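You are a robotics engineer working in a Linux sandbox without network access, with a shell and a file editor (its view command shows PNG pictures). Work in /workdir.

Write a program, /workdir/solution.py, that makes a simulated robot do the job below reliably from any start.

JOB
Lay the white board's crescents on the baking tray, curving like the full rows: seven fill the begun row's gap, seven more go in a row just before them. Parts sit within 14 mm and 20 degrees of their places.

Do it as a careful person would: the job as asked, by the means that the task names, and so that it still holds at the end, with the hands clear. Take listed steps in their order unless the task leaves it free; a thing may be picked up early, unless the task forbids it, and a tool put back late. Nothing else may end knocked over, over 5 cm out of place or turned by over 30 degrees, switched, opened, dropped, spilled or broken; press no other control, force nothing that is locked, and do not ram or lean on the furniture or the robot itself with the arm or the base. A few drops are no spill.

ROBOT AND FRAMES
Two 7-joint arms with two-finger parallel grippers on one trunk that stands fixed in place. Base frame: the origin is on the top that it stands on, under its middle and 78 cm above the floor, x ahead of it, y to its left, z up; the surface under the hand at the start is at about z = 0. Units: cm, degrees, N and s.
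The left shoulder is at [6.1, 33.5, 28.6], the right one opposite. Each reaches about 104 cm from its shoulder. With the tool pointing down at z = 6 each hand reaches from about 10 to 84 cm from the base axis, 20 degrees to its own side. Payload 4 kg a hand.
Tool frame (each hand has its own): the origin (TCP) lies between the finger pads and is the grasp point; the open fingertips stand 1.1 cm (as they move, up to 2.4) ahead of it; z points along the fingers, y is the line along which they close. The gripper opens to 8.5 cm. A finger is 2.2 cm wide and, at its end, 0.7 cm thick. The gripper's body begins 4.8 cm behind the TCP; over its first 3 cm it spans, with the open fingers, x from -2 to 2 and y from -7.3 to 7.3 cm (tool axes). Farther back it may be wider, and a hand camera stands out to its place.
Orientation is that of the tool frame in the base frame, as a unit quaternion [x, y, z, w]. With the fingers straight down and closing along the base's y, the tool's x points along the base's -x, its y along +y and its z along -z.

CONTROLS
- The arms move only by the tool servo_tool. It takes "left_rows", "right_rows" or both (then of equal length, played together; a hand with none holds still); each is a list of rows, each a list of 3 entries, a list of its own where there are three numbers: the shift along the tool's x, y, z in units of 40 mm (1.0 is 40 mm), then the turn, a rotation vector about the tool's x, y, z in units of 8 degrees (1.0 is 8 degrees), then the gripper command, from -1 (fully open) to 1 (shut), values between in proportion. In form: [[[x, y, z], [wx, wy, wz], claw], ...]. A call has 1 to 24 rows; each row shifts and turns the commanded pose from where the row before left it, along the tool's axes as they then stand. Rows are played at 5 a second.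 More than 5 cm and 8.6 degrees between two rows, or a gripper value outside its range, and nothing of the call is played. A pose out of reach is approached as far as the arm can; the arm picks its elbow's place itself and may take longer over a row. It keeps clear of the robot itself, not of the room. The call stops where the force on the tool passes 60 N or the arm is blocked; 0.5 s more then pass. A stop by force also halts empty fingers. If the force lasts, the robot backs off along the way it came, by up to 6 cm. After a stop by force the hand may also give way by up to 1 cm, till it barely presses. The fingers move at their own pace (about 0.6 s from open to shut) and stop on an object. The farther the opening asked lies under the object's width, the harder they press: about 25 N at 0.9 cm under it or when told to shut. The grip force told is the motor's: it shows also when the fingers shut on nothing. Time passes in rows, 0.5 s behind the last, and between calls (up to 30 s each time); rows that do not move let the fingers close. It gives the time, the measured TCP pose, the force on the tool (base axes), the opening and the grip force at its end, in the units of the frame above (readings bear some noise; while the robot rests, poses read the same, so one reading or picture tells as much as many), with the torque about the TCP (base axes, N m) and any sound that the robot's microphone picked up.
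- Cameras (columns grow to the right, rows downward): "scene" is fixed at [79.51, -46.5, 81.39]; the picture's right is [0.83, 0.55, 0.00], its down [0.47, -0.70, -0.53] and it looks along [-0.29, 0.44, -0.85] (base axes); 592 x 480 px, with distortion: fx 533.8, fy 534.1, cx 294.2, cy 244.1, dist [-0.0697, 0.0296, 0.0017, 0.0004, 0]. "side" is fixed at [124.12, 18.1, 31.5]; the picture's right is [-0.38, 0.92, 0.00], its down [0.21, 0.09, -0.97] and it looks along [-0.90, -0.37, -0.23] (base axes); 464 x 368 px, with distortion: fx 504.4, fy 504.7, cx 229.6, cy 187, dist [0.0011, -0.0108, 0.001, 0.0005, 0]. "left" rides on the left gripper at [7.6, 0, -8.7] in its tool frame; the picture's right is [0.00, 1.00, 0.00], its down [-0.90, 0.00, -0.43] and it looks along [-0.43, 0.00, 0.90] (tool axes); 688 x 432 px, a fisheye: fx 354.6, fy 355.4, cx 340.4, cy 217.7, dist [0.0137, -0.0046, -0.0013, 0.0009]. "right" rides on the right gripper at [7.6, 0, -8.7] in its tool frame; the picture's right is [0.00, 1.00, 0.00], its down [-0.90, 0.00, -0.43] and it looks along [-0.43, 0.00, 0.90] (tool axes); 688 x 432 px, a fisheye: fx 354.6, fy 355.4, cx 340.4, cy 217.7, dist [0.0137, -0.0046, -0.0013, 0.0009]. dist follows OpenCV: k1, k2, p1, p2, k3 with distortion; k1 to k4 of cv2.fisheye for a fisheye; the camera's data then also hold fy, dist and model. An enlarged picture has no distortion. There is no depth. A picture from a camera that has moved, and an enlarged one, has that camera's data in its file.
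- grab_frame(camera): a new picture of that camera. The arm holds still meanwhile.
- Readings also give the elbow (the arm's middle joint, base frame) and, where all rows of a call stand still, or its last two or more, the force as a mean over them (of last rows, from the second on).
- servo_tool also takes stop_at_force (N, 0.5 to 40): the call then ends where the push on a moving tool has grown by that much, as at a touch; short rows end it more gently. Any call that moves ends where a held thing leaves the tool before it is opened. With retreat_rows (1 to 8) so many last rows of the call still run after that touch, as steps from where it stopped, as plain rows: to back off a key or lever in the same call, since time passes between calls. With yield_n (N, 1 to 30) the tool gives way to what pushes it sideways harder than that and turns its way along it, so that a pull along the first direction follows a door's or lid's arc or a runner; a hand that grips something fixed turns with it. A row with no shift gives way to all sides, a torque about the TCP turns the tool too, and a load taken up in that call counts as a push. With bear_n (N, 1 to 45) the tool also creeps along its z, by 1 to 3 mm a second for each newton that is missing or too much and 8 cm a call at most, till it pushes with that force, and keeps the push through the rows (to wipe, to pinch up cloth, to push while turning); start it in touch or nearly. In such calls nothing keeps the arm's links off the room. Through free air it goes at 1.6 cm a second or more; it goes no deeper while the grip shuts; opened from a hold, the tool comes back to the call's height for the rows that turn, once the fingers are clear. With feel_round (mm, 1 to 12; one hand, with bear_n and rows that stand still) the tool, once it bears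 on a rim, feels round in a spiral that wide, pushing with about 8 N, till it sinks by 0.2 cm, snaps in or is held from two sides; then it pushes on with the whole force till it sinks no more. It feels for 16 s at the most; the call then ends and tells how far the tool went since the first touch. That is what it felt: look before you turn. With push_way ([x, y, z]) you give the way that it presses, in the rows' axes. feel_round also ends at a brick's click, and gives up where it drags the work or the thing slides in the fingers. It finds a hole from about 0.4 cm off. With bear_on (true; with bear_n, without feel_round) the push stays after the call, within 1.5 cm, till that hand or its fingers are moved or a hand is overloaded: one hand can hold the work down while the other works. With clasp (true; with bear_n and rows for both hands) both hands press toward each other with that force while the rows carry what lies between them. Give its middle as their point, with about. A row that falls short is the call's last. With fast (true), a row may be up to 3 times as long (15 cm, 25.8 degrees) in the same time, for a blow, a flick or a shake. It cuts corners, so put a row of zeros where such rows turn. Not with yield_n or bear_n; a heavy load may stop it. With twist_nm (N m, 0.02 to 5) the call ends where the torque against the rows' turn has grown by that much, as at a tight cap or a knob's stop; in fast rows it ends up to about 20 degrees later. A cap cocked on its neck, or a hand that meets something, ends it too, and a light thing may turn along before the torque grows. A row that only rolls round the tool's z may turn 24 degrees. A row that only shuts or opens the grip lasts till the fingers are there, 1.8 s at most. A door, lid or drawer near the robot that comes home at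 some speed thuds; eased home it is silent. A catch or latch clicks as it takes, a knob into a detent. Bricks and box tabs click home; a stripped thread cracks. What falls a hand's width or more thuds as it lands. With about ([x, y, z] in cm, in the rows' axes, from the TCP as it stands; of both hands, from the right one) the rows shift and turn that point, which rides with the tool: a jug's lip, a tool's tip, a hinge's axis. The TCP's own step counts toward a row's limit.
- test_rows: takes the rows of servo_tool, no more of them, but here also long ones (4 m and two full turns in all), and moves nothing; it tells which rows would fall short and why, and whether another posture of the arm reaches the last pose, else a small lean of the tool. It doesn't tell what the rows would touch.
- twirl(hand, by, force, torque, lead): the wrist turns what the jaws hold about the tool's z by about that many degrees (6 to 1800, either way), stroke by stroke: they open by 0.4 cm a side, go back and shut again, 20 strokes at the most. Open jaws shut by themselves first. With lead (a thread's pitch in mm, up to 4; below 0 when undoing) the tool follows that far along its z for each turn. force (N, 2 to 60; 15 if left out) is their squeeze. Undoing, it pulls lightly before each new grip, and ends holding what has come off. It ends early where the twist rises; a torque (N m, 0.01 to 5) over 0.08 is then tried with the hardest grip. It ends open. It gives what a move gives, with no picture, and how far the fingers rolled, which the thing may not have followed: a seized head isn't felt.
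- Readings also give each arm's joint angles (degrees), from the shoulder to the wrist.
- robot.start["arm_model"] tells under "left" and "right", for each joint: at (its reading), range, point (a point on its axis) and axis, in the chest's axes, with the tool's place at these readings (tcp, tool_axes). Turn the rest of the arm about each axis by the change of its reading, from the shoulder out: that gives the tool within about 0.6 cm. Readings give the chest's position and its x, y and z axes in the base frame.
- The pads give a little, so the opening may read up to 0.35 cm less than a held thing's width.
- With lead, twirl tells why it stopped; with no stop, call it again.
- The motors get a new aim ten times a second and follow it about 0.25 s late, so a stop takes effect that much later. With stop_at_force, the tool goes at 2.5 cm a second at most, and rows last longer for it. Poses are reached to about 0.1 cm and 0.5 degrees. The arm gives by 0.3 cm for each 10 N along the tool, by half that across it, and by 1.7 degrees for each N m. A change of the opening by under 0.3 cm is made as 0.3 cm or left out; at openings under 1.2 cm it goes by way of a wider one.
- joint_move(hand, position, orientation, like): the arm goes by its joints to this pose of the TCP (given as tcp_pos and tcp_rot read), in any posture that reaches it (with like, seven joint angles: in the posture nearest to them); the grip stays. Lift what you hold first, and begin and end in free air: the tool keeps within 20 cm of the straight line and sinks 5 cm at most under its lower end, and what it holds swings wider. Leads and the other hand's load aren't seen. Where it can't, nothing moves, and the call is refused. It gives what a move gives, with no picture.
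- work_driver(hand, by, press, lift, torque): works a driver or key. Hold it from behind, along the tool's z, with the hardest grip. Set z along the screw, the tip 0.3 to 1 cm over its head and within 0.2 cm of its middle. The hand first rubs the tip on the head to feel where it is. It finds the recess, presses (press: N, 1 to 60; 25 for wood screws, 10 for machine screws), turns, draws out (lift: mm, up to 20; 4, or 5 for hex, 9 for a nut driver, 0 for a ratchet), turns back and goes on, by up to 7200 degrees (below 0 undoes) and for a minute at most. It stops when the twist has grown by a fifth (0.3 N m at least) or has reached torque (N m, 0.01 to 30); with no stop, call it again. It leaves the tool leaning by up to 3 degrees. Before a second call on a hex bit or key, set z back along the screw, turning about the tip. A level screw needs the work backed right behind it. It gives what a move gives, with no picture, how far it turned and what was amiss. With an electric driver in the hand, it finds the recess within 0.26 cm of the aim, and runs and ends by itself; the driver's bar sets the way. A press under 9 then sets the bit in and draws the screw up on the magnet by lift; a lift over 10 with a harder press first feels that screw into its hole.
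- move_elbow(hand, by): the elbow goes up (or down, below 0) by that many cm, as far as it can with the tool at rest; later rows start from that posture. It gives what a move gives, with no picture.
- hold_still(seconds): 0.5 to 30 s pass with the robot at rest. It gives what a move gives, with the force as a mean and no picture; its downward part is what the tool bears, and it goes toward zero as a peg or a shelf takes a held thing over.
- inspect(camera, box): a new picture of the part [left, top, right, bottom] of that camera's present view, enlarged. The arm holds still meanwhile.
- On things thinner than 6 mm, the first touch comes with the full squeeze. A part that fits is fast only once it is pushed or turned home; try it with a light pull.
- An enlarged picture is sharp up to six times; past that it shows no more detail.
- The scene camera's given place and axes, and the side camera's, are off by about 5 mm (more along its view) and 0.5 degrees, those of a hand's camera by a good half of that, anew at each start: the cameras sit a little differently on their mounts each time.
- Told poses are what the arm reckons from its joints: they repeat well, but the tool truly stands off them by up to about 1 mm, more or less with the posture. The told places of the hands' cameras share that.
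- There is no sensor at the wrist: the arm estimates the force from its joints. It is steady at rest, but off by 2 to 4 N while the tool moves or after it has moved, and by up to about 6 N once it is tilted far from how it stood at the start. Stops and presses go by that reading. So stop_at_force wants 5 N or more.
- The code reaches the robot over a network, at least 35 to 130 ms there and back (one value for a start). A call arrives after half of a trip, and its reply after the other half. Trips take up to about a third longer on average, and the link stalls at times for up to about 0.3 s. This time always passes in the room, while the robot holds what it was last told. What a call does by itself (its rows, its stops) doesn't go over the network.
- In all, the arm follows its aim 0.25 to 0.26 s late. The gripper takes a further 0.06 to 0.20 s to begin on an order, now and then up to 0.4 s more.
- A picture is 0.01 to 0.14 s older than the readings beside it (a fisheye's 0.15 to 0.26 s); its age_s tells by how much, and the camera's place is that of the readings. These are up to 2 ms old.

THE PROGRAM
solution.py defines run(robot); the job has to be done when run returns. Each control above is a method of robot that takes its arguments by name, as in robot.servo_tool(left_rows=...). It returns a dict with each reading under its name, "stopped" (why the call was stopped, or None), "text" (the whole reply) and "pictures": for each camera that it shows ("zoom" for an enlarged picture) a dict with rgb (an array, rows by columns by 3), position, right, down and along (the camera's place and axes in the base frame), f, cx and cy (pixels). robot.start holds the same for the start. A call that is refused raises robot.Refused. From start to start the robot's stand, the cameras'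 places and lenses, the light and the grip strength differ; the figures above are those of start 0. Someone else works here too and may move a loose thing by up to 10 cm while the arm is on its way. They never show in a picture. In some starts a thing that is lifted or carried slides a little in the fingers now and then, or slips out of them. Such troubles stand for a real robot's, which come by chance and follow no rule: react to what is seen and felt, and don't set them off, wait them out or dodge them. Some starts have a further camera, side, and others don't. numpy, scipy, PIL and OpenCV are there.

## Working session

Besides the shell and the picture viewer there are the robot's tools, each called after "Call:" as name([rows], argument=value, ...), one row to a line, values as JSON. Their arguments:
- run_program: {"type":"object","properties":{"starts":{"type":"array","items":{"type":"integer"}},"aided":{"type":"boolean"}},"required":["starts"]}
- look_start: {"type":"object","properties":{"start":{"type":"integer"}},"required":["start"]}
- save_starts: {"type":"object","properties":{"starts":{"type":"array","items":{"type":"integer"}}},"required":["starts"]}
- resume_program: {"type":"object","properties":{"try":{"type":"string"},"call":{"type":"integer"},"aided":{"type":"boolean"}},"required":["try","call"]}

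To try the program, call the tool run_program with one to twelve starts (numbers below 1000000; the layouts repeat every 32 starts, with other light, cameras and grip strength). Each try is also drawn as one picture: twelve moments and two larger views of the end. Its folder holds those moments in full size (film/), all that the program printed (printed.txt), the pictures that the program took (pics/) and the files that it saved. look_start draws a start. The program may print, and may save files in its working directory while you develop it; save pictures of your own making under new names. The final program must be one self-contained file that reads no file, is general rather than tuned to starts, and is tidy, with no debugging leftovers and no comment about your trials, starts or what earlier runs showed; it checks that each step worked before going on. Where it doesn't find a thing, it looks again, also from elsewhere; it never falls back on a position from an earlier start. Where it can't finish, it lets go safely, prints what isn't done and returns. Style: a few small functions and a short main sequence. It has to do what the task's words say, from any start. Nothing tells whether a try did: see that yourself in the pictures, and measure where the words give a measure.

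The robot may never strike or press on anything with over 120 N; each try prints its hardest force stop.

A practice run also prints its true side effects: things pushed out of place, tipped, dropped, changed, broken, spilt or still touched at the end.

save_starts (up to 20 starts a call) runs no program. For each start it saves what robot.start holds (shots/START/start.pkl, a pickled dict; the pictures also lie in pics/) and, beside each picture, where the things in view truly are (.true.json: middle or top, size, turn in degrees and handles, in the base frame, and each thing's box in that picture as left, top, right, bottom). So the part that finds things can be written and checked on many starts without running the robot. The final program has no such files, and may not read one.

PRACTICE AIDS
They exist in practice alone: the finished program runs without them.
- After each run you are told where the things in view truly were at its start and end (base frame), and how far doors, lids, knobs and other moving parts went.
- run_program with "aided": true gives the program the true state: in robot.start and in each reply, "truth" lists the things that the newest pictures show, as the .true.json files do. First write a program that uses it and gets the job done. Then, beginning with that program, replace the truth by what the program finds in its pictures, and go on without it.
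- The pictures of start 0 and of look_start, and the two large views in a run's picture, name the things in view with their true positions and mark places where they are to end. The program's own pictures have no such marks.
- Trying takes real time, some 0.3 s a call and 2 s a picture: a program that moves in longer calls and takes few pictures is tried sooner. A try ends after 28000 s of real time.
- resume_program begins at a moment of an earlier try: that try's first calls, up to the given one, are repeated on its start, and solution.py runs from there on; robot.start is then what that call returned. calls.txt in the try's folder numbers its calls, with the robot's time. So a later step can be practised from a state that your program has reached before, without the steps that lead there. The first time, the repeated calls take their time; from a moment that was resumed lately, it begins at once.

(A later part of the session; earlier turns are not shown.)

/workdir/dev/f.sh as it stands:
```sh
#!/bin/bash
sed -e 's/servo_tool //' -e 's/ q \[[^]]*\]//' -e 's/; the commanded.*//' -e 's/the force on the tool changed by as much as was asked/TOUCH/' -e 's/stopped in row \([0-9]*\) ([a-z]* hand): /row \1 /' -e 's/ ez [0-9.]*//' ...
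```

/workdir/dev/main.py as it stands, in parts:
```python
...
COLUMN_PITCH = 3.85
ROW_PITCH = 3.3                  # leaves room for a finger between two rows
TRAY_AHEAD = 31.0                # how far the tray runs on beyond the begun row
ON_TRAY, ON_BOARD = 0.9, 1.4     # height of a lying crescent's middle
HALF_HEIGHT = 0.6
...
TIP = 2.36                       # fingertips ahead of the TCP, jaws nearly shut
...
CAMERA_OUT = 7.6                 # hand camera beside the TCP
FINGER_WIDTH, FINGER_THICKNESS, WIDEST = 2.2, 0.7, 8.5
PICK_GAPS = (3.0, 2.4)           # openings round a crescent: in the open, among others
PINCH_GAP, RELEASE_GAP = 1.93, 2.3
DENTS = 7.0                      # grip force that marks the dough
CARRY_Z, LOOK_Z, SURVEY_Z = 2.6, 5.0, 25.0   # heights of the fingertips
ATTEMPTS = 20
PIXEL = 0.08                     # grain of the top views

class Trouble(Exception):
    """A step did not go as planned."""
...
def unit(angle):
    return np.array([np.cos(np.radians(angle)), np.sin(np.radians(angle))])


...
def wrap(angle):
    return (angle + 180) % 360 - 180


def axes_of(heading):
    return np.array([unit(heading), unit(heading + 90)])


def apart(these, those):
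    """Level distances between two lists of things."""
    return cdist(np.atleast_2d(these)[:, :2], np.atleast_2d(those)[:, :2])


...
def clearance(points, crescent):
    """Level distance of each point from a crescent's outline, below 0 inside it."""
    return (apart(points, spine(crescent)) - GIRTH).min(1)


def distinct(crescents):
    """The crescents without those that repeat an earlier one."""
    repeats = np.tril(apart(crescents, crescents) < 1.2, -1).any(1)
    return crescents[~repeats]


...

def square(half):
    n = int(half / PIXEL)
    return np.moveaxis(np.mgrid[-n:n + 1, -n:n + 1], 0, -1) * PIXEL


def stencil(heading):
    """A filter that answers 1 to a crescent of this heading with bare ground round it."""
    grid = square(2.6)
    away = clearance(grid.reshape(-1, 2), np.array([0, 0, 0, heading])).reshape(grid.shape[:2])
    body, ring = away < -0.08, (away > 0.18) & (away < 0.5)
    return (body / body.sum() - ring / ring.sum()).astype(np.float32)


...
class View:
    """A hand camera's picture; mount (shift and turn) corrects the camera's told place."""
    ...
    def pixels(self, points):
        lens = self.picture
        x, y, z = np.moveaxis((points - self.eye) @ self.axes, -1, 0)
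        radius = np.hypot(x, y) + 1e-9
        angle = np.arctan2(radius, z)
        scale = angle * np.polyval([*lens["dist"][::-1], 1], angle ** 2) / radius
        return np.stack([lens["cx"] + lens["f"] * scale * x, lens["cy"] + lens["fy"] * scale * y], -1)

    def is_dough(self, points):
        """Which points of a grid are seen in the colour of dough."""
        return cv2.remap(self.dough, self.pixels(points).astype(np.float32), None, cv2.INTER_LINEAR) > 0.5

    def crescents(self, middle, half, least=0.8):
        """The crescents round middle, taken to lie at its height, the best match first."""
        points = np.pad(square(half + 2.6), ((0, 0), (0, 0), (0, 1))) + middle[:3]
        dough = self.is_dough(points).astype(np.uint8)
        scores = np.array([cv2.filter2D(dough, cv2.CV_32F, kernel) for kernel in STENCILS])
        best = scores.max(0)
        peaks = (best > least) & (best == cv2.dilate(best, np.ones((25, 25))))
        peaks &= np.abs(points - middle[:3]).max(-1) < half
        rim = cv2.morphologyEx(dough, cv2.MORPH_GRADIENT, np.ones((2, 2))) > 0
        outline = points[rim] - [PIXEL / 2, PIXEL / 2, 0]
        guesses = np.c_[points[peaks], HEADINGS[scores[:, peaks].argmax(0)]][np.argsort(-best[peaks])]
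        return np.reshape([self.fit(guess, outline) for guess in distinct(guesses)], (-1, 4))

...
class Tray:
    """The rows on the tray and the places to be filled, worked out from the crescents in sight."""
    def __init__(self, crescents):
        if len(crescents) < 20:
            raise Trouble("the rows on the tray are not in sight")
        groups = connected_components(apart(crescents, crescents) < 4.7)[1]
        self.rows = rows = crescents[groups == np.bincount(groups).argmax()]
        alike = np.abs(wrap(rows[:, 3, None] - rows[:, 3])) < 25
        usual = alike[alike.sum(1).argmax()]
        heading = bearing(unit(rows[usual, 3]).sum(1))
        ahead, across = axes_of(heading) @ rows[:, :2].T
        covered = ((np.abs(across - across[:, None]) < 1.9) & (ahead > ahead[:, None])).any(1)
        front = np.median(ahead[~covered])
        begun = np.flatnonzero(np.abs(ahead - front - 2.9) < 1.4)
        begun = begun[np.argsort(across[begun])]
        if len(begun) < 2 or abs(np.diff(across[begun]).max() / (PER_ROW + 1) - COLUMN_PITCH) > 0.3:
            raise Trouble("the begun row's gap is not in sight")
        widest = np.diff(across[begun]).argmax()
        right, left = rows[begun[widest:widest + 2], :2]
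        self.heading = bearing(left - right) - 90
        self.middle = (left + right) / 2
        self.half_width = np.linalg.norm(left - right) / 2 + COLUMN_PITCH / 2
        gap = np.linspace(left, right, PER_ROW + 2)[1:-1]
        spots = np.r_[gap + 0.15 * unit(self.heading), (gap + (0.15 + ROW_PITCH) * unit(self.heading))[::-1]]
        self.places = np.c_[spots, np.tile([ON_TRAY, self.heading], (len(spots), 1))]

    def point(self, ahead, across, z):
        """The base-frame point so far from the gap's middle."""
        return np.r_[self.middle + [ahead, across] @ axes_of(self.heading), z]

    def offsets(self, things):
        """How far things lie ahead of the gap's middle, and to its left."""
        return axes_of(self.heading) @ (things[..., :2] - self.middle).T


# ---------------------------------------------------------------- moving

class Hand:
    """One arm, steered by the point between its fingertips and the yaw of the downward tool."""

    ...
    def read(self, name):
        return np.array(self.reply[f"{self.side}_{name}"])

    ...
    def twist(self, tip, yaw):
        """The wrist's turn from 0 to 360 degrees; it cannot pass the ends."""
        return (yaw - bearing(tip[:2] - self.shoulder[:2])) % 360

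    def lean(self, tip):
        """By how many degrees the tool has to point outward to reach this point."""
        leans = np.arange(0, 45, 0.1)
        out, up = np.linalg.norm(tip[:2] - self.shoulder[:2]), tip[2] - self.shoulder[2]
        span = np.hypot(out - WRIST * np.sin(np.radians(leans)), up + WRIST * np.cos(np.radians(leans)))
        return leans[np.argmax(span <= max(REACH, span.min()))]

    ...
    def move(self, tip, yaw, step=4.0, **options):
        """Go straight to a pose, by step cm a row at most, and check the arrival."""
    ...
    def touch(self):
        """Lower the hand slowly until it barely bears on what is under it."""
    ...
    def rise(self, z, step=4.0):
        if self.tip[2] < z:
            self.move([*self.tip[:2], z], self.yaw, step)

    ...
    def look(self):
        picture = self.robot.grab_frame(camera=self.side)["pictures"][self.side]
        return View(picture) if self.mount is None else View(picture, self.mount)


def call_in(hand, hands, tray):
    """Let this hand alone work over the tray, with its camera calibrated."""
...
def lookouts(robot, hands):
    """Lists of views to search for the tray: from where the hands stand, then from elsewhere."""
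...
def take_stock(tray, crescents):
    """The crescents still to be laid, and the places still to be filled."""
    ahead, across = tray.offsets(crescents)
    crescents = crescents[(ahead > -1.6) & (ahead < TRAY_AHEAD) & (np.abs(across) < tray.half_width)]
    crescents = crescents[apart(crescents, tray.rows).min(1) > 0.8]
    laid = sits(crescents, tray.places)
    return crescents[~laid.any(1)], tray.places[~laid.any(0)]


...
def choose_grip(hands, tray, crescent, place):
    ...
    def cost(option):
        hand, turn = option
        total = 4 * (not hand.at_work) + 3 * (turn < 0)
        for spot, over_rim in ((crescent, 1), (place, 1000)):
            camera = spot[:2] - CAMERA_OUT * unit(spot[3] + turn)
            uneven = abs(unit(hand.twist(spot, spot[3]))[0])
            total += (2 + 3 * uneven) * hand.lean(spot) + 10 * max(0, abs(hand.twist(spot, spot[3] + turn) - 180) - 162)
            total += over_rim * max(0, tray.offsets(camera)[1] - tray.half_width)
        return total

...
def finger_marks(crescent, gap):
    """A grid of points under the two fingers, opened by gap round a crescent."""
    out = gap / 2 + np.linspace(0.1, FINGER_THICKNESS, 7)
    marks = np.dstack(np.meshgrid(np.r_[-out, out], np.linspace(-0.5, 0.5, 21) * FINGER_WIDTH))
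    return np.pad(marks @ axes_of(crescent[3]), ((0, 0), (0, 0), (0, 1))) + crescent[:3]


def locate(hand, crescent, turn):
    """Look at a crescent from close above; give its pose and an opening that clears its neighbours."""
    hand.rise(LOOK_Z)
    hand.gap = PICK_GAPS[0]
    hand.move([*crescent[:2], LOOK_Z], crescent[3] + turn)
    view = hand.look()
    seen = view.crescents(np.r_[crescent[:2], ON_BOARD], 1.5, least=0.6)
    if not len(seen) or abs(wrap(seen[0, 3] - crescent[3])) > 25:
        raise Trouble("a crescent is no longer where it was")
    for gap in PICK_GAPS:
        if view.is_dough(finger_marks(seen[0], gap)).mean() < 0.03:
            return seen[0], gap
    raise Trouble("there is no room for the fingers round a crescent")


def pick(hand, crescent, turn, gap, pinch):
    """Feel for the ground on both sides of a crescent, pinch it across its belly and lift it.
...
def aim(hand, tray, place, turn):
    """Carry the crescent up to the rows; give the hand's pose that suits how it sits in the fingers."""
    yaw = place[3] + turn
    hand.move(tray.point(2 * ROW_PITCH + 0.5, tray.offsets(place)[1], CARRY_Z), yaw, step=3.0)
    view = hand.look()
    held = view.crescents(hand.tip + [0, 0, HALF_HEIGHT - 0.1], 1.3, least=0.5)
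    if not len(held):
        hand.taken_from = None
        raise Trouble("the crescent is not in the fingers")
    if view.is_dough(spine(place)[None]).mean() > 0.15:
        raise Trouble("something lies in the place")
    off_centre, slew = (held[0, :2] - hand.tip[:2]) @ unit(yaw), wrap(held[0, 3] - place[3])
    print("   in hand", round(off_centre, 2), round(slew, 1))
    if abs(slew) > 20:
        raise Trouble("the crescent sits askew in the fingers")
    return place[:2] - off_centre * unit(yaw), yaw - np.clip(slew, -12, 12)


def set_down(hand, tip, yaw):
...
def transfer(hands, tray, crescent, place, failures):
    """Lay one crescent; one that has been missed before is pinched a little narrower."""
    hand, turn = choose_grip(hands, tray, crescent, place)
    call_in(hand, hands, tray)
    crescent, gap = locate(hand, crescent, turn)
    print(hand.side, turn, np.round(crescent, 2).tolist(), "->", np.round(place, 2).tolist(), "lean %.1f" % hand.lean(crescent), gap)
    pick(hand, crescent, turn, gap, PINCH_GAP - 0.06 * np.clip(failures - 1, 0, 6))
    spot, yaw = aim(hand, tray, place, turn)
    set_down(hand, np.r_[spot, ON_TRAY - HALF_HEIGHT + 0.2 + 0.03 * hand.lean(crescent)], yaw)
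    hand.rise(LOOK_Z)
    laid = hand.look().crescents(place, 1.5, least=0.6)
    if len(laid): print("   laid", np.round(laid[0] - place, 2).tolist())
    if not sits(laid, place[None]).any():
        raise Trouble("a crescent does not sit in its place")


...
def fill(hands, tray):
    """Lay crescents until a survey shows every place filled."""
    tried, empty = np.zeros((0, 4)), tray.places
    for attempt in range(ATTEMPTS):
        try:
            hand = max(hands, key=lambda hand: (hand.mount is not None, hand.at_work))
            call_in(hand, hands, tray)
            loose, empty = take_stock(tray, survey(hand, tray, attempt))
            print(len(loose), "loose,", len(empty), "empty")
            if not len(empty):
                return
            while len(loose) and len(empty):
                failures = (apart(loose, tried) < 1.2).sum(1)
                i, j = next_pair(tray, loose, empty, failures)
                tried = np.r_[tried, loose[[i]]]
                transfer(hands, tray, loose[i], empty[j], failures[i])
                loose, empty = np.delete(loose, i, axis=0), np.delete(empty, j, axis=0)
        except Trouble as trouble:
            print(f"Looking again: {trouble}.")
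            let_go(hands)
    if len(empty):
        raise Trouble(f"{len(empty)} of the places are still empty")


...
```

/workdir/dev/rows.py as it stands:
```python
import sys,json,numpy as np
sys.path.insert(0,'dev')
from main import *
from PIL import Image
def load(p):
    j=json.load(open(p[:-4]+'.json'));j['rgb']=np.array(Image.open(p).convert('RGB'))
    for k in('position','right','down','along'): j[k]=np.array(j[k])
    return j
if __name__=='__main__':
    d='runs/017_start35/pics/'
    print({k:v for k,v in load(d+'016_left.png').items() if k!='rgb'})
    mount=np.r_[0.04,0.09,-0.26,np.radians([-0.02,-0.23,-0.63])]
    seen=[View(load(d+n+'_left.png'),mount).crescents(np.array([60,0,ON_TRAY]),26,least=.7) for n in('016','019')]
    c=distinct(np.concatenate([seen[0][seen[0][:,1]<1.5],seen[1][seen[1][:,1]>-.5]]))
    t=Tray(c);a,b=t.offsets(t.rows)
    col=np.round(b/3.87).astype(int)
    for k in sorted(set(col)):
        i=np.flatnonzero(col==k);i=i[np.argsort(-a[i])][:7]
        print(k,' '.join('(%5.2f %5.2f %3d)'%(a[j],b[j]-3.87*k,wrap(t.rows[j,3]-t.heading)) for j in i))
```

View /workdir/dev/t2.png

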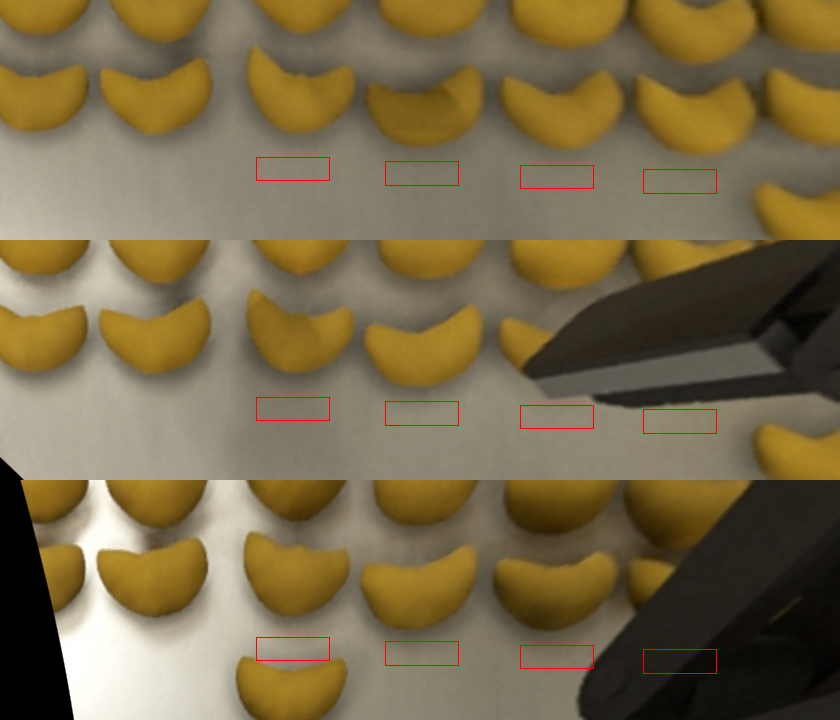

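```bash
cd /workdir && python3 - <<'E'
import sys;sys.path.insert(0,'dev')
from rows import *
d='runs/017_start35/pics/'
mount=np.r_[0.04,0.09,-0.26,np.radians([-0.02,-0.23,-0.63])]
ims=[]
for n in('054','061'):
    p=load(d+n+'_left.png')
    p.update(position=np.array([7.6,0,-8.7]),right=np.array([0,1.,0]),down=np.array([-.9063,0,-.4226]),along=np.array([-.4226,0,.9063]))
    v=View(p,mount)
    z,y=np.mgrid[-2:3.5:.0125,-3.5:3.5:.0125]
    pts=np.dstack([np.full_like(z,1.1),y,z])
    im=cv2.remap(p['rgb'],v.pixels(pts).astype(np.float32),None,cv2.INTER_CUBIC)
    im=(255*(im/255.)**.55).astype(np.uint8)
    for k in np.arange(-3,4): im[:,int((k+3.5)/.0125)]=(255,0,0)
    for k in np.arange(-1,4): im[int((k+2)/.0125)]=(255,0,0)
    ims.append(im)
Image.fromarray(np.hstack(ims)).save('dev/t2.png')
E
grep -n '>> \(left\|right\)' runs/017_start47/log.txt | head -8 | cut -c1-120
```

```text
24:   >> right 90 [62.79, -15.28, 1.4, 48.88] -> [48.99, -11.8, 0.9, -3.61] lean 0.0 3.0
42:   >> right 90 [63.41, -8.94, 1.4, 60.69] -> [49.48, -4.06, 0.9, -3.61] lean 0.0 3.0
60:   >> right 90 [62.44, -22.38, 1.4, 309.31] -> [48.5, -19.54, 0.9, -3.61] lean 0.0 3.0
78:   >> right -90 [64.14, -2.23, 1.4, 314.01] -> [49.72, -0.19, 0.9, -3.61] lean 0.0 3.0
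108:   >> left 90 [64.79, 3.99, 1.4, 312.09] -> [49.97, 3.68, 0.9, -3.61] lean 0.0 3.0
129:   >> right 90 [67.59, -22.79, 1.4, 317.12] -> [48.75, -15.67, 0.9, -3.61] lean 0.0 3.0
147:   >> right 90 [68.73, -9.76, 1.4, 322.92] -> [49.23, -7.93, 0.9, -3.61] lean 0.0 3.0
165:   >> right 90 [68.45, -15.94, 1.4, 53.94] -> [52.04, -15.88, 0.9, -3.61] lean 0.0 3.0
```

View /workdir/dev/t2.png

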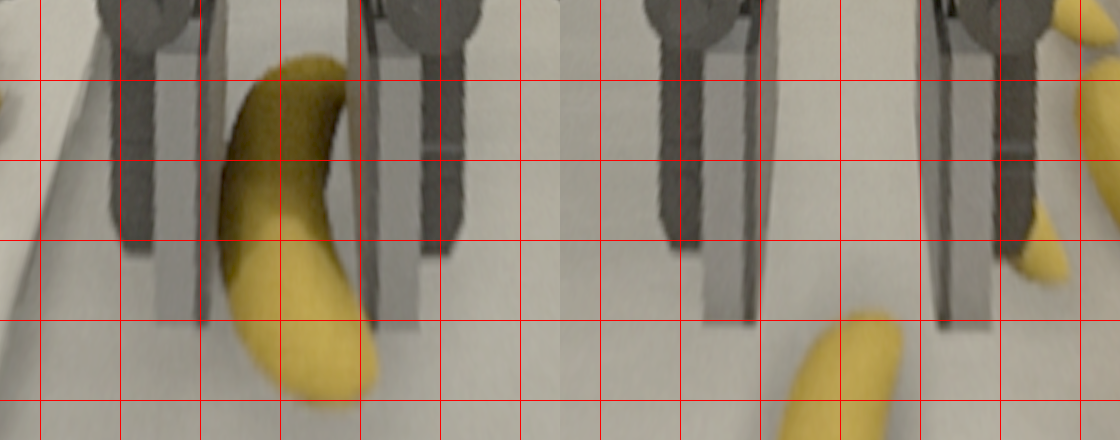

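```bash
cd /workdir && cat > dev/exp_push.py <<'E'

CR=[(14.1,-13.4,-48),(13.9,-6.4,52),(14.1,0,64),(14.2,6.8,-44),(14.6,13.2,-44),(19.7,6.5,64),(19.4,-.3,-34),(19.4,-6.7,57),(24.9,-9.7,36),(25.2,-3.6,60)]
def run(robot):
    hands=[Hand(robot,'left'),Hand(robot,'right')]
    seen=[v.crescents(np.r_[v.eye[:2]+28*v.axes[:2,2],ON_TRAY],36) for v in next(lookouts(robot,hands))]
    tray=Tray(distinct(np.concatenate(seen)))
    hand=hands[1]
    call_in(hand,hands,tray)
    c=np.r_[tray.point(*CR[1][:2],1.4),tray.heading+CR[1][2]]
    place=np.r_[tray.point(6,0,ON_TRAY),tray.heading]
    c,gap=locate(hand,c,90);pick(hand,c,90,gap,PINCH_GAP)
    set_down(hand,np.r_[place[:2],.5],place[3]+90)
    hand.move([*tray.point(6,6,0)[:2],CARRY_Z],place[3]+90);hand.touch();z0=hand.tip[2];print('ground',z0,hand.read('contact_force'))
    hand.rise(LOOK_Z)
    c=place
    for h in(.2,.35,.5,.65,.8,.95,.2,.5,.65):
        try:
            hand.move([*c[:2],LOOK_Z],c[3]+90)
            c=hand.look().crescents(c,1.5,least=.6)[0];yaw=c[3]+90;u=unit(c[3])
            hand.move([*(c[:2]+3.8*u),CARRY_Z],yaw)
            hand.move([*(c[:2]+3.8*u),z0+h+.6*(tray.offsets(c)[0]>4.5)*0],yaw,step=.5,stop_at_force=8) if tray.offsets(c)[0]<9 else 0
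            hand.move([*(c[:2]+2.7*u),z0+h],yaw,step=.15)
            at=hand.read('tcp_pos');g=hand.read('finger_gap')
            hand.move([*(c[:2]+3.4*u),z0+h],yaw,step=.3)
            hand.rise(LOOK_Z);hand.move([*c[:2],LOOK_Z],yaw)
            n=hand.look().crescents(c,1.5,least=.6)[0]
            print('h %.2f (%.2f) gap %.2f pushed %.2f turn %.1f pitch %.2f'%(h,at[2]-TIP-z0,g,(c[:2]-n[:2])@u,wrap(n[3]-c[3]),(at[:2]-n[:2])@u))
            c=n
        except Trouble as e: print(e);hand.rise(LOOK_Z)
E
sed -i 's/tray.point(6,0,ON_TRAY)/tray.point(4.3,0,ON_TRAY)/' dev/exp_push.py; cat dev/main.py dev/exp_push.py > solution.py; python3 -c "import solution"; sed -n '/^41 /,/^49 /p' runs/017_start47/log.txt | dev/f.sh;  python3 - <<'E'
from PIL import Image
import glob
d='/workdir/runs/017_start47/pics/'
fs=sorted(glob.glob(d+'*_right.png'))
sel=[fs[13],fs[14]];print(sel)
im=Image.new('RGB',(1376,432))
for k,f in enumerate(sel): im.paste(Image.open(f),(688*(k%2),432*(k//2)))
im.save('/workdir/dev/t.png')
E
```

```text
41 right 5 t 73.5 [63.43, -8.93, 5.03] F [-0.8, 0.0, -3.2] gap 1.95 gf 0.1  
42 right 10 t 76.0 [56.43, -4.49, 4.92] F [0.6, -1.1, -0.9] gap 1.95 gf 0.0  
43 grab_frame right new truth: [(56.3, -4.5, 3.0, 83.0, 0), (63.9, -2.1, 1.4, 36.0, 0)]
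   >>    in hand -0.09 1.5
44 right 4 t 77.5 [49.43, -4.06, 4.92] F [0.0, -0.6, -2.6] gap 1.95 gf 0.0  
45 right 6 t 79.2 [49.5, -3.93, 2.84] F [-0.7, -0.5, -0.6] gap 1.95 gf 0.7  
46 right 2 t 80.2 [49.5, -3.93, 2.84] F [-0.5, -0.6, -0.5] gap 2.29 gf 0.2  
47 right 5 t 81.8 [49.47, -3.97, 4.9] F [-0.7, -0.4, -2.8] gap 2.29 gf 0.1  
48 right 2 t 82.7 [49.48, -3.97, 7.33] F [0.1, -0.3, -2.9] gap 2.29 gf 0.1  
49 grab_frame right new truth: [(49.4, -3.9, 0.9, 81.0, 0)]
['/workdir/runs/017_start47/pics/054_right.png', '/workdir/runs/017_start47/pics/061_right.png']
```

Call:
run_program(starts=[8], aided=true)

```text
start 8: the program crashed; ended at 34 s after 12 calls; force stops 0; side effects: none; picture: runs/018_start8/film.png
truly, at the start (base frame, cm): shaped crescent middle [59.3, -40.5, 1.4], turned 31.0 degrees; shaped crescent middle [59.7, -33.4, 1.4], turned 132.0 degrees; shaped crescent middle [60.4, -27.1, 1.4], turned 143.0 degrees; shaped crescent middle [61.2, -20.3, 1.4], turned 35.0 degrees; shaped crescent middle [62.2, -14.0, 1.4], turned 35.0 degrees; shaped crescent middle [64.3, -41.0, 1.4], turned 39.0 degrees; shaped crescent middle [65.1, -34.2, 1.4], turned 136.0 degrees; shaped crescent middle [65.7, -27.9, 1.4], turned 46.0 degrees; shaped crescent middle [66.7, -21.1, 1.4], turned 143.0 degrees; shaped crescent middle [67.5, -14.3, 1.4], turned 46.0 degrees; shaped crescent middle [70.3, -37.8, 1.4], turned 115.0 degrees; shaped crescent middle [71.2, -31.7, 1.4], turned 139.0 degrees; shaped crescent middle [71.6, -24.6, 1.4], turned 62.0 degrees; shaped crescent middle [72.6, -18.2, 1.4], turned 138.0 degrees; mixer speed slider middle [41.0, -0.8, 15.4], slid to 0.0 (shut 0.0, open 2.4); hand mixer middle [43.9, -0.8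, 7.5], turned 88.0 degrees
truly, at the end (base frame, cm): shaped crescent middle [59.3, -40.5, 1.4], turned 31.0 degrees; shaped crescent middle [60.9, -30.6, 1.4], turned 135.0 degrees; shaped crescent middle [60.4, -27.1, 1.4], turned 143.0 degrees; shaped crescent middle [61.2, -20.3, 1.4], turned 35.0 degrees; shaped crescent middle [62.2, -14.0, 1.4], turned 35.0 degrees; shaped crescent middle [64.3, -41.0, 1.4], turned 39.0 degrees; shaped crescent middle [65.1, -34.2, 1.4], turned 136.0 degrees; shaped crescent middle [65.7, -27.9, 1.4], turned 46.0 degrees; shaped crescent middle [66.7, -21.1, 1.4], turned 143.0 degrees; shaped crescent middle [67.5, -14.3, 1.4], turned 46.0 degrees; shaped crescent middle [70.3, -37.8, 1.4], turned 115.0 degrees; shaped crescent middle [71.2, -31.7, 1.4], turned 139.0 degrees; shaped crescent middle [71.6, -24.6, 1.4], turned 62.0 degrees; shaped crescent middle [72.6, -18.2, 1.4], turned 138.0 degrees; shaping board middle [65.9, -27.6, 0.6], turned 84.0 degrees; dough crescent middle [50.2, -41.1, 0.9]
truly, parts that move: mixer speed slider slides from 0 (shut) to 24 (open) mm: 0 at the start, 0 to 0 on the way, 0 at the end
Traceback (most recent call last):
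  File "solution.py", line 603, in run
    c,gap=locate(hand,c,90);pick(hand,c,90,gap,PINCH_GAP)
          ~~~~~~^^^^^^^^^^^
  File "solution.py", line 478, in locate
    raise Trouble("a crescent is no longer where it was")
<run_path>.Trouble: a crescent is no longer where it was
```

View /workdir/dev/t.png

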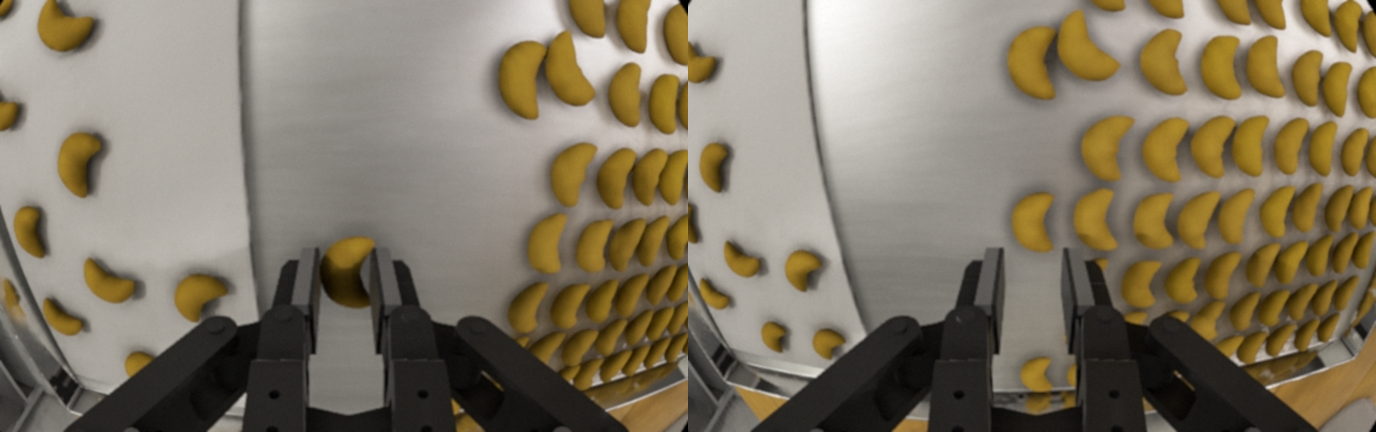

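```bash
cd /workdir && sed -n '/^26 /,/^35 /p' runs/017_start47/log.txt | dev/f.sh; python3 - <<'E'
s=open('dev/exp_push.py').read()
s=s.replace('''    c=np.r_[tray.point(*CR[1][:2],1.4),tray.heading+CR[1][2]]
''','').replace('''    c,gap=locate(hand,c,90);pick(hand,c,90,gap,PINCH_GAP)
''','''    for k in (1,3,0):
        try: c,gap=locate(hand,np.r_[tray.point(*CR[k][:2],1.4),tray.heading+CR[k][2]],90);break
        except Trouble: pass
    pick(hand,c,90,gap,PINCH_GAP)
''')
open('dev/exp_push.py','w').write(s)
E
cat dev/main.py dev/exp_push.py > solution.py
```

```text
26 right 5 t 53.1 [62.86, -15.25, 4.96] F [0.0, 0.2, -1.8] gap 1.95 gf 0.7  
27 right 9 t 55.5 [55.91, -12.25, 4.91] F [-0.2, -0.5, -1.7] gap 1.95 gf 0.5  
28 grab_frame right new truth: [(55.8, -12.2, 3.0, 83.0, 0), (63.9, -2.1, 1.4, 37.0, 0), (68.6, -9.6, 1.4, 47.0, 0), (74.2, -13.3, 1.4, 141.0, 0)]
   >>    in hand -0.07 2.1
29 right 4 t 57.0 [49.02, -11.78, 5.0] F [-0.1, 0.4, -1.5] gap 1.95 gf 1.0  
30 right 6 t 58.7 [48.92, -11.72, 2.82] F [0.3, -0.5, 0.3] gap 1.95 gf 0.6  
31 right 2 t 59.7 [48.92, -11.72, 2.82] F [-0.4, -0.4, -0.4] gap 2.31 gf 0.0  
32 right 5 t 61.2 [49.02, -11.79, 4.92] F [-1.0, 0.0, -3.7] gap 2.31 gf 0.3  
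33 right 2 t 62.2 [49.0, -11.72, 7.36] F [0.9, -0.7, -2.9] gap 2.31 gf 0.1  
34 grab_frame right new truth: [(48.8, -11.7, 0.9, 81.0, 0)]
   >>    laid [-0.1, 0.05, 0.0, -2.55]
35 right 10 t 64.8 [63.23, -8.57, 7.42] F [-0.7, 0.4, -3.1] gap 3.04 gf 0.0  
```

Call:
run_program(starts=[8], aided=true)

```text
start 8: the program ran to its end; ended at 149 s after 105 calls; force stops 0; side effects: none; picture: runs/019_start8/film.png
truly, at the start (base frame, cm): shaped crescent middle [59.3, -40.5, 1.4], turned 31.0 degrees; shaped crescent middle [59.7, -33.4, 1.4], turned 132.0 degrees; shaped crescent middle [60.4, -27.1, 1.4], turned 143.0 degrees; shaped crescent middle [61.2, -20.3, 1.4], turned 35.0 degrees; shaped crescent middle [62.2, -14.0, 1.4], turned 35.0 degrees; shaped crescent middle [64.3, -41.0, 1.4], turned 39.0 degrees; shaped crescent middle [65.1, -34.2, 1.4], turned 136.0 degrees; shaped crescent middle [65.7, -27.9, 1.4], turned 46.0 degrees; shaped crescent middle [66.7, -21.1, 1.4], turned 143.0 degrees; shaped crescent middle [67.5, -14.3, 1.4], turned 46.0 degrees; shaped crescent middle [70.3, -37.8, 1.4], turned 115.0 degrees; shaped crescent middle [71.2, -31.7, 1.4], turned 139.0 degrees; shaped crescent middle [71.6, -24.6, 1.4], turned 62.0 degrees; shaped crescent middle [72.6, -18.2, 1.4], turned 138.0 degrees; mixer speed slider middle [41.0, -0.8, 15.4], slid to 0.0 (shut 0.0, open 2.4); hand mixer middle [43.9, -0.8, 7.5], turned 88.0 degrees
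truly, at the end (base frame, cm): shaped crescent middle [59.3, -40.5, 1.4], turned 31.0 degrees; shaped crescent middle [49.1, -25.4, 0.9], turned 72.0 degrees; shaped crescent middle [60.4, -27.1, 1.4], turned 143.0 degrees; shaped crescent middle [61.2, -20.3, 1.4], turned 35.0 degrees; shaped crescent middle [62.2, -14.0, 1.4], turned 35.0 degrees; shaped crescent middle [64.3, -41.0, 1.4], turned 39.0 degrees; shaped crescent middle [65.1, -34.2, 1.4], turned 136.0 degrees; shaped crescent middle [65.7, -27.9, 1.4], turned 46.0 degrees; shaped crescent middle [66.7, -21.1, 1.4], turned 143.0 degrees; shaped crescent middle [67.5, -14.3, 1.4], turned 46.0 degrees; shaped crescent middle [70.3, -37.8, 1.4], turned 115.0 degrees; shaped crescent middle [71.2, -31.7, 1.4], turned 139.0 degrees; shaped crescent middle [71.6, -24.6, 1.4], turned 62.0 degrees; shaped crescent middle [72.6, -18.2, 1.4], turned 138.0 degrees; square-cornered baking tray middle [46.9, -27.1, 1.5], turned 87.0 degrees; dough crescent middle [43.2, -25.3, 0.9]
truly, parts that move: mixer speed slider slides from 0 (shut) to 24 (open) mm: 0 at the start, 0 to 0 on the way, 0 at the end
ground 0.33000471482312443 [1.6 0.5 1.4]
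h 0.20 (0.20) gap 2.28 pushed 0.38 turn -3.6 pitch 3.10
h 0.35 (0.36) gap 2.28 pushed 0.45 turn -0.9 pitch 3.14
h 0.50 (0.51) gap 2.28 pushed 0.04 turn 0.0 pitch 2.69
h 0.65 (0.70) gap 2.28 pushed 0.05 turn -0.0 pitch 2.73
h 0.80 (0.85) gap 2.28 pushed 0.01 turn -0.1 pitch 2.70
h 0.95 (1.00) gap 2.28 pushed -0.02 turn -0.1 pitch 2.61
h 0.20 (0.20) gap 2.28 pushed 0.34 turn -3.6 pitch 3.04
h 0.50 (0.51) gap 2.28 pushed 0.03 turn 0.6 pitch 2.73
h 0.65 (0.67) gap 2.28 pushed -0.01 turn -0.1 pitch 2.75
```

```bash
cd /workdir && python3 - <<'E'
s=open('dev/main.py').read()
def rep(a,b):
    global s
    assert s.count(a)==1,(s.count(a),a)
    s=s.replace(a,b)
rep('''ROW_PITCH = 3.3                  # leaves room for a finger between two rows
''','''ROW_PITCH = 3.0
ROWS_AHEAD = (0.4, 3.55)         # the two rows, set forward to leave room for a finger behind each
''')
rep('''FINGER_WIDTH, FINGER_THICKNESS, WIDEST = 2.2, 0.7, 8.5
''','''FINGER_WIDTH, FINGER_THICKNESS, WIDEST = 2.2, 1.0, 8.5
''')
rep('''CARRY_Z, LOOK_Z, SURVEY_Z = 2.6, 5.0, 25.0   # heights of the fingertips
''','''CARRY_Z, LOOK_Z, SURVEY_Z = 2.6, 5.0, 25.0   # heights of the fingertips
LAY_Z = 0.95                     # at this height only their thin ends reach between the rows
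''')
rep('''def stencil(heading):
    """A filter that answers 1 to a crescent of this heading with bare ground round it."""
    grid = square(2.6)
    away = clearance(grid.reshape(-1, 2), ''','''def stencil(heading):
    """A filter that answers 1 to a crescent of this heading with bare ground round it."""
    grid = square(np.zeros(3), 2.6)
    away = clearance(grid.reshape(-1, 3), ''')
rep('''def square(half):
    n = int(half / PIXEL)
    return np.moveaxis(np.mgrid[-n:n + 1, -n:n + 1], 0, -1) * PIXEL
''','''def square(middle, half):
    """A level grid of points round middle."""
    n = int(half / PIXEL)
    x, y = np.mgrid[-n:n + 1, -n:n + 1] * PIXEL
    return np.dstack([x, y, 0 * x]) + middle[:3]
''')
rep('''        points = np.pad(square(half + 2.6), ((0, 0), (0, 0), (0, 1))) + middle[:3]
''','''        points = square(middle, half + 2.6)
''')
rep('front - 2.9) < 1.4','front - ROW_PITCH) < 1.4')
rep('''        spots = np.r_[gap + 0.15 * unit(self.heading), (gap + (0.15 + ROW_PITCH) * unit(self.heading))[::-1]]
''','''        spots = np.concatenate([gap + forward * unit(self.heading) for forward in ROWS_AHEAD])
''')
rep('''        return axes_of(self.heading) @ (things[..., :2] - self.middle).T
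''','''        return axes_of(self.heading) @ (things[..., :2] - self.middle).T

    def holds(self, things, margin=0.0):
        """Which things lie before the full rows and inside the rim."""
        ahead, across = self.offsets(things)
        return (ahead > -ROW_PITCH / 2) & (ahead < TRAY_AHEAD - margin) & (np.abs(across) < self.half_width - margin)
''')
rep('''    ahead, across = tray.offsets(crescents)
    crescents = crescents[(ahead > -1.6) & (ahead < TRAY_AHEAD) & (np.abs(across) < tray.half_width)]
    crescents = crescents[apart(crescents, tray.rows).min(1) > 0.8]
''','''    crescents = crescents[tray.holds(crescents) & (apart(crescents, tray.rows).min(1) > 0.8)]
''')
rep('''            uneven = abs(unit(hand.twist(spot, spot[3]))[0])
            total += (2 + 3 * uneven) * hand.lean(spot) + 10 * max(0, abs(hand.twist(spot, spot[3] + turn) - 180) - 162)
''','''            one_finger_high = abs(unit(hand.twist(spot, spot[3]))[0])
            total += ((2 + one_finger_high) * hand.lean(spot) / 4) ** 2
            total += 10 * max(0, abs(hand.twist(spot, spot[3] + turn) - 180) - 162)
''')
rep('''def locate(hand, crescent, turn):
    """Look at a crescent from close above; give its pose and an opening that clears its neighbours."""
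''','''def locate(hand, crescent, turn):
    """Look at a crescent from close above; give the view and the crescent's pose in it."""
''')
rep('''    for gap in PICK_GAPS:
        if view.is_dough(finger_marks(seen[0], gap)).mean() < 0.03:
            return seen[0], gap
    raise Trouble("there is no room for the fingers round a crescent")
''','''    return view, seen[0]


def opening(view, crescent):
    """An opening with which the fingers clear a crescent and its neighbours."""
    for gap in PICK_GAPS:
        if view.is_dough(finger_marks(crescent, gap)).mean() < 0.03:
            return gap
    raise Trouble("there is no room for the fingers round a crescent")


def shove(hand, tray, view, crescent):
    """Push a crescent a little way into the open with the shut fingers, toward the rows if it can be."""
    for turn in (180, 150, -150, 120, -120, 90, -90, 45, -45, 0):
        way = np.r_[3.5 * unit(tray.heading + turn), 0, 0]
        behind, before = crescent - way, crescent + way
        if all(tray.holds(spot, 1.3) and view.is_dough(square(spot, 1.3)).mean() < 0.02 for spot in (behind, before)):
            hand.gap = 0
            hand.move([*behind[:2], LOOK_Z], hand.yaw)
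            for spot in (behind, crescent):
                hand.move([*spot[:2], LAY_Z + 0.03 * hand.lean(spot)], hand.yaw, step=0.5, stop_at_force=6)
            return hand.rise(LOOK_Z, step=1.0)
''')
rep('''    """Lay one crescent; one that has been missed before is pinched a little narrower."""''',
    '''    """Lay one crescent. One that keeps failing is shifted, and then pinched a little narrower."""''')
rep('''    crescent, gap = locate(hand, crescent, turn)
''','''    view, crescent = locate(hand, crescent, turn)
    if failures % 4 == 2:
        shove(hand, tray, view, crescent)
        raise Trouble("a crescent could not be taken where it lay")
    gap = opening(view, crescent)
''')
rep('np.clip(failures - 1, 0, 6)','np.clip(failures - 3, 0, 6)')
rep('''np.r_[spot, ON_TRAY - HALF_HEIGHT + 0.2 + 0.03 * hand.lean(crescent)]''','''np.r_[spot, LAY_Z]''')
rep('''tray.point(2 * ROW_PITCH + 0.5, ''','''tray.point(ROWS_AHEAD[1] + 3.5, ''')
rep('''(apart(loose, tried) < 1.2)''','''(apart(loose, tried) < 3)''')
open('dev/main.py','w').write(s)
E
cat > dev/exp_shove.py <<'E'

_transfer=transfer;_n=[0]
def transfer(hands,tray,crescent,place,failures):
    _n[0]+=1
    return _transfer(hands,tray,crescent,place,2 if _n[0] in (2,9,15) else failures)
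E
cat dev/main.py dev/exp_shove.py dev/log.py > solution.py; python3 -c "import solution"
```

```text
(no output)
```

Call:
run_program(starts=[35,47], aided=true)

```text
start 35: the program ran to its end; ended at 501 s after 317 calls; force stops 0; side effects: none; picture: runs/020_start35/film.png
truly, at the start (base frame, cm): shaped crescent middle [62.4, -13.4, 1.4], turned 35.0 degrees; shaped crescent middle [62.4, -6.3, 1.4], turned 135.0 degrees; shaped crescent middle [62.7, 0.0, 1.4], turned 147.0 degrees; shaped crescent middle [63.0, 6.9, 1.4], turned 39.0 degrees; shaped crescent middle [63.6, 13.2, 1.4], turned 39.0 degrees; shaped crescent middle [67.4, -13.6, 1.4], turned 43.0 degrees; shaped crescent middle [67.8, -6.8, 1.4], turned 140.0 degrees; shaped crescent middle [68.0, -0.4, 1.4], turned 49.0 degrees; shaped crescent middle [68.5, 6.3, 1.4], turned 147.0 degrees; shaped crescent middle [69.0, 13.2, 1.4], turned 49.0 degrees; shaped crescent middle [73.2, -10.0, 1.4], turned 119.0 degrees; shaped crescent middle [73.7, -3.9, 1.4], turned 143.0 degrees; shaped crescent middle [73.7, 3.2, 1.4], turned 66.0 degrees; shaped crescent middle [74.3, 9.7, 1.4], turned 141.0 degrees; mixer speed slider middle [41.6, 25.0, 15.4], slid to 0.0 (shut 0.0, open 2.4); hand mixer middle [44.5, 25.2, 7.5], turned 91.0 degrees
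truly, at the end (base frame, cm): shaped crescent middle [48.5, -7.0, 0.9], turned 84.0 degrees; shaped crescent middle [48.8, 0.5, 0.9], turned 84.0 degrees; shaped crescent middle [52.0, -3.2, 0.9], turned 83.0 degrees; shaped crescent middle [48.8, 8.6, 0.9], turned 82.0 degrees; shaped crescent middle [49.1, 12.4, 0.9], turned 84.0 degrees; shaped crescent middle [48.4, -10.9, 0.9], turned 84.0 degrees; shaped crescent middle [48.8, -3.2, 0.9], turned 82.0 degrees; shaped crescent middle [49.0, 4.7, 0.9], turned 83.0 degrees; shaped crescent middle [51.8, 4.5, 0.9], turned 85.0 degrees; shaped crescent middle [52.4, 12.3, 0.9], turned 84.0 degrees; shaped crescent middle [51.8, -10.9, 0.9], turned 83.0 degrees; shaped crescent middle [51.7, -6.9, 0.9], turned 83.0 degrees; shaped crescent middle [51.8, 0.6, 0.9], turned 84.0 degrees; shaped crescent middle [52.1, 8.5, 0.9], turned 85.0 degrees; mixer speed slider middle [41.6, 25.0, 15.4], slid to 0.0 (shut 0.0, open 2.4); shaping board middle [68.6, -0.1, 0.6], turned 88.0 degrees
truly, parts that move: mixer speed slider slides from 0 (shut) to 24 (open) mm: 0 at the start, 0 to 0 on the way, 0 at the end
[10] mount [-0.17 -0.01 -0.27] [-0.14  0.22 -0.48]
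[39] Looking again: a crescent could not be taken where it lay.
[100] mount [-0.22  0.05 -0.15] [ 0.13  0.64 -0.67]
[154] Looking again: a crescent could not be taken where it lay.
[252] Looking again: a crescent could not be taken where it lay.
[266] Looking again: the crescent is not in the fingers.
[292] Looking again: stopped in row 8 (left hand): the force on the tool changed by as much as was asked; the commanded pose now lies on the row's line, as far along as the tool got.
[317] Both rows are laid.

start 47: the program ran to its end; ended at 475 s after 321 calls; force stops 0; side effects: none; picture: runs/020_start47/film.png
truly, at the start (base frame, cm): shaped crescent middle [62.4, -22.4, 1.4], turned 33.0 degrees; shaped crescent middle [62.7, -15.3, 1.4], turned 133.0 degrees; shaped crescent middle [63.3, -9.0, 1.4], turned 145.0 degrees; shaped crescent middle [63.9, -2.2, 1.4], turned 37.0 degrees; shaped crescent middle [64.7, 4.2, 1.4], turned 37.0 degrees; shaped crescent middle [67.5, -22.8, 1.4], turned 40.0 degrees; shaped crescent middle [68.1, -16.0, 1.4], turned 138.0 degrees; shaped crescent middle [68.6, -9.7, 1.4], turned 47.0 degrees; shaped crescent middle [69.4, -2.9, 1.4], turned 144.0 degrees; shaped crescent middle [70.1, 3.9, 1.4], turned 47.0 degrees; shaped crescent middle [73.4, -19.4, 1.4], turned 116.0 degrees; shaped crescent middle [74.1, -13.4, 1.4], turned 141.0 degrees; shaped crescent middle [74.4, -6.3, 1.4], turned 63.0 degrees; shaped crescent middle [75.2, 0.2, 1.4], turned 139.0 degrees; mixer speed slider middle [43.2, 16.9, 15.4], slid to 0.0 (shut 0.0, open 2.4); dough crescent middle [47.9, -23.2, 0.9]
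truly, at the end (base frame, cm): shaped crescent middle [48.9, -15.6, 0.9], turned 82.0 degrees; shaped crescent middle [49.6, -7.6, 0.9], turned 84.0 degrees; shaped crescent middle [52.4, -11.9, 0.9], turned 84.0 degrees; shaped crescent middle [50.3, 0.1, 0.9], turned 78.0 degrees; shaped crescent middle [50.5, 4.0, 0.9], turned 80.0 degrees; shaped crescent middle [48.5, -19.3, 0.9], turned 83.0 degrees; shaped crescent middle [49.1, -11.6, 0.9], turned 82.0 degrees; shaped crescent middle [49.7, -3.7, 0.9], turned 82.0 degrees; shaped crescent middle [53.0, -3.9, 0.9], turned 82.0 degrees; shaped crescent middle [53.7, 3.6, 0.9], turned 85.0 degrees; shaped crescent middle [51.8, -19.3, 0.9], turned 83.0 degrees; shaped crescent middle [52.0, -15.6, 0.9], turned 82.0 degrees; shaped crescent middle [52.7, -7.9, 0.9], turned 82.0 degrees; shaped crescent middle [53.2, 0.1, 0.9], turned 81.0 degrees; shaping board middle [69.2, -9.5, 0.6], turned 85.0 degrees; mixer speed slider middle [43.2, 16.9, 15.4], slid to 0.0 (shut 0.0, open 2.4)
truly, parts that move: mixer speed slider slides from 0 (shut) to 24 (open) mm: 0 at the start, 0 to 0 on the way, 0 at the end
[11] mount [-0.09  0.28 -0.94] [-0.09 -0.25  0.06]
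[40] Looking again: a crescent could not be taken where it lay.
[87] mount [ 0.1  -0.16 -0.52] [-0.15 -0.19 -0.18]
[156] Looking again: a crescent could not be taken where it lay.
[245] Looking again: a crescent could not be taken where it lay.
[259] Looking again: the crescent is not in the fingers.
[286] Looking again: a crescent could not be taken where it lay.
[297] Looking again: a crescent could not be taken where it lay.
[321] Both rows are laid.
```

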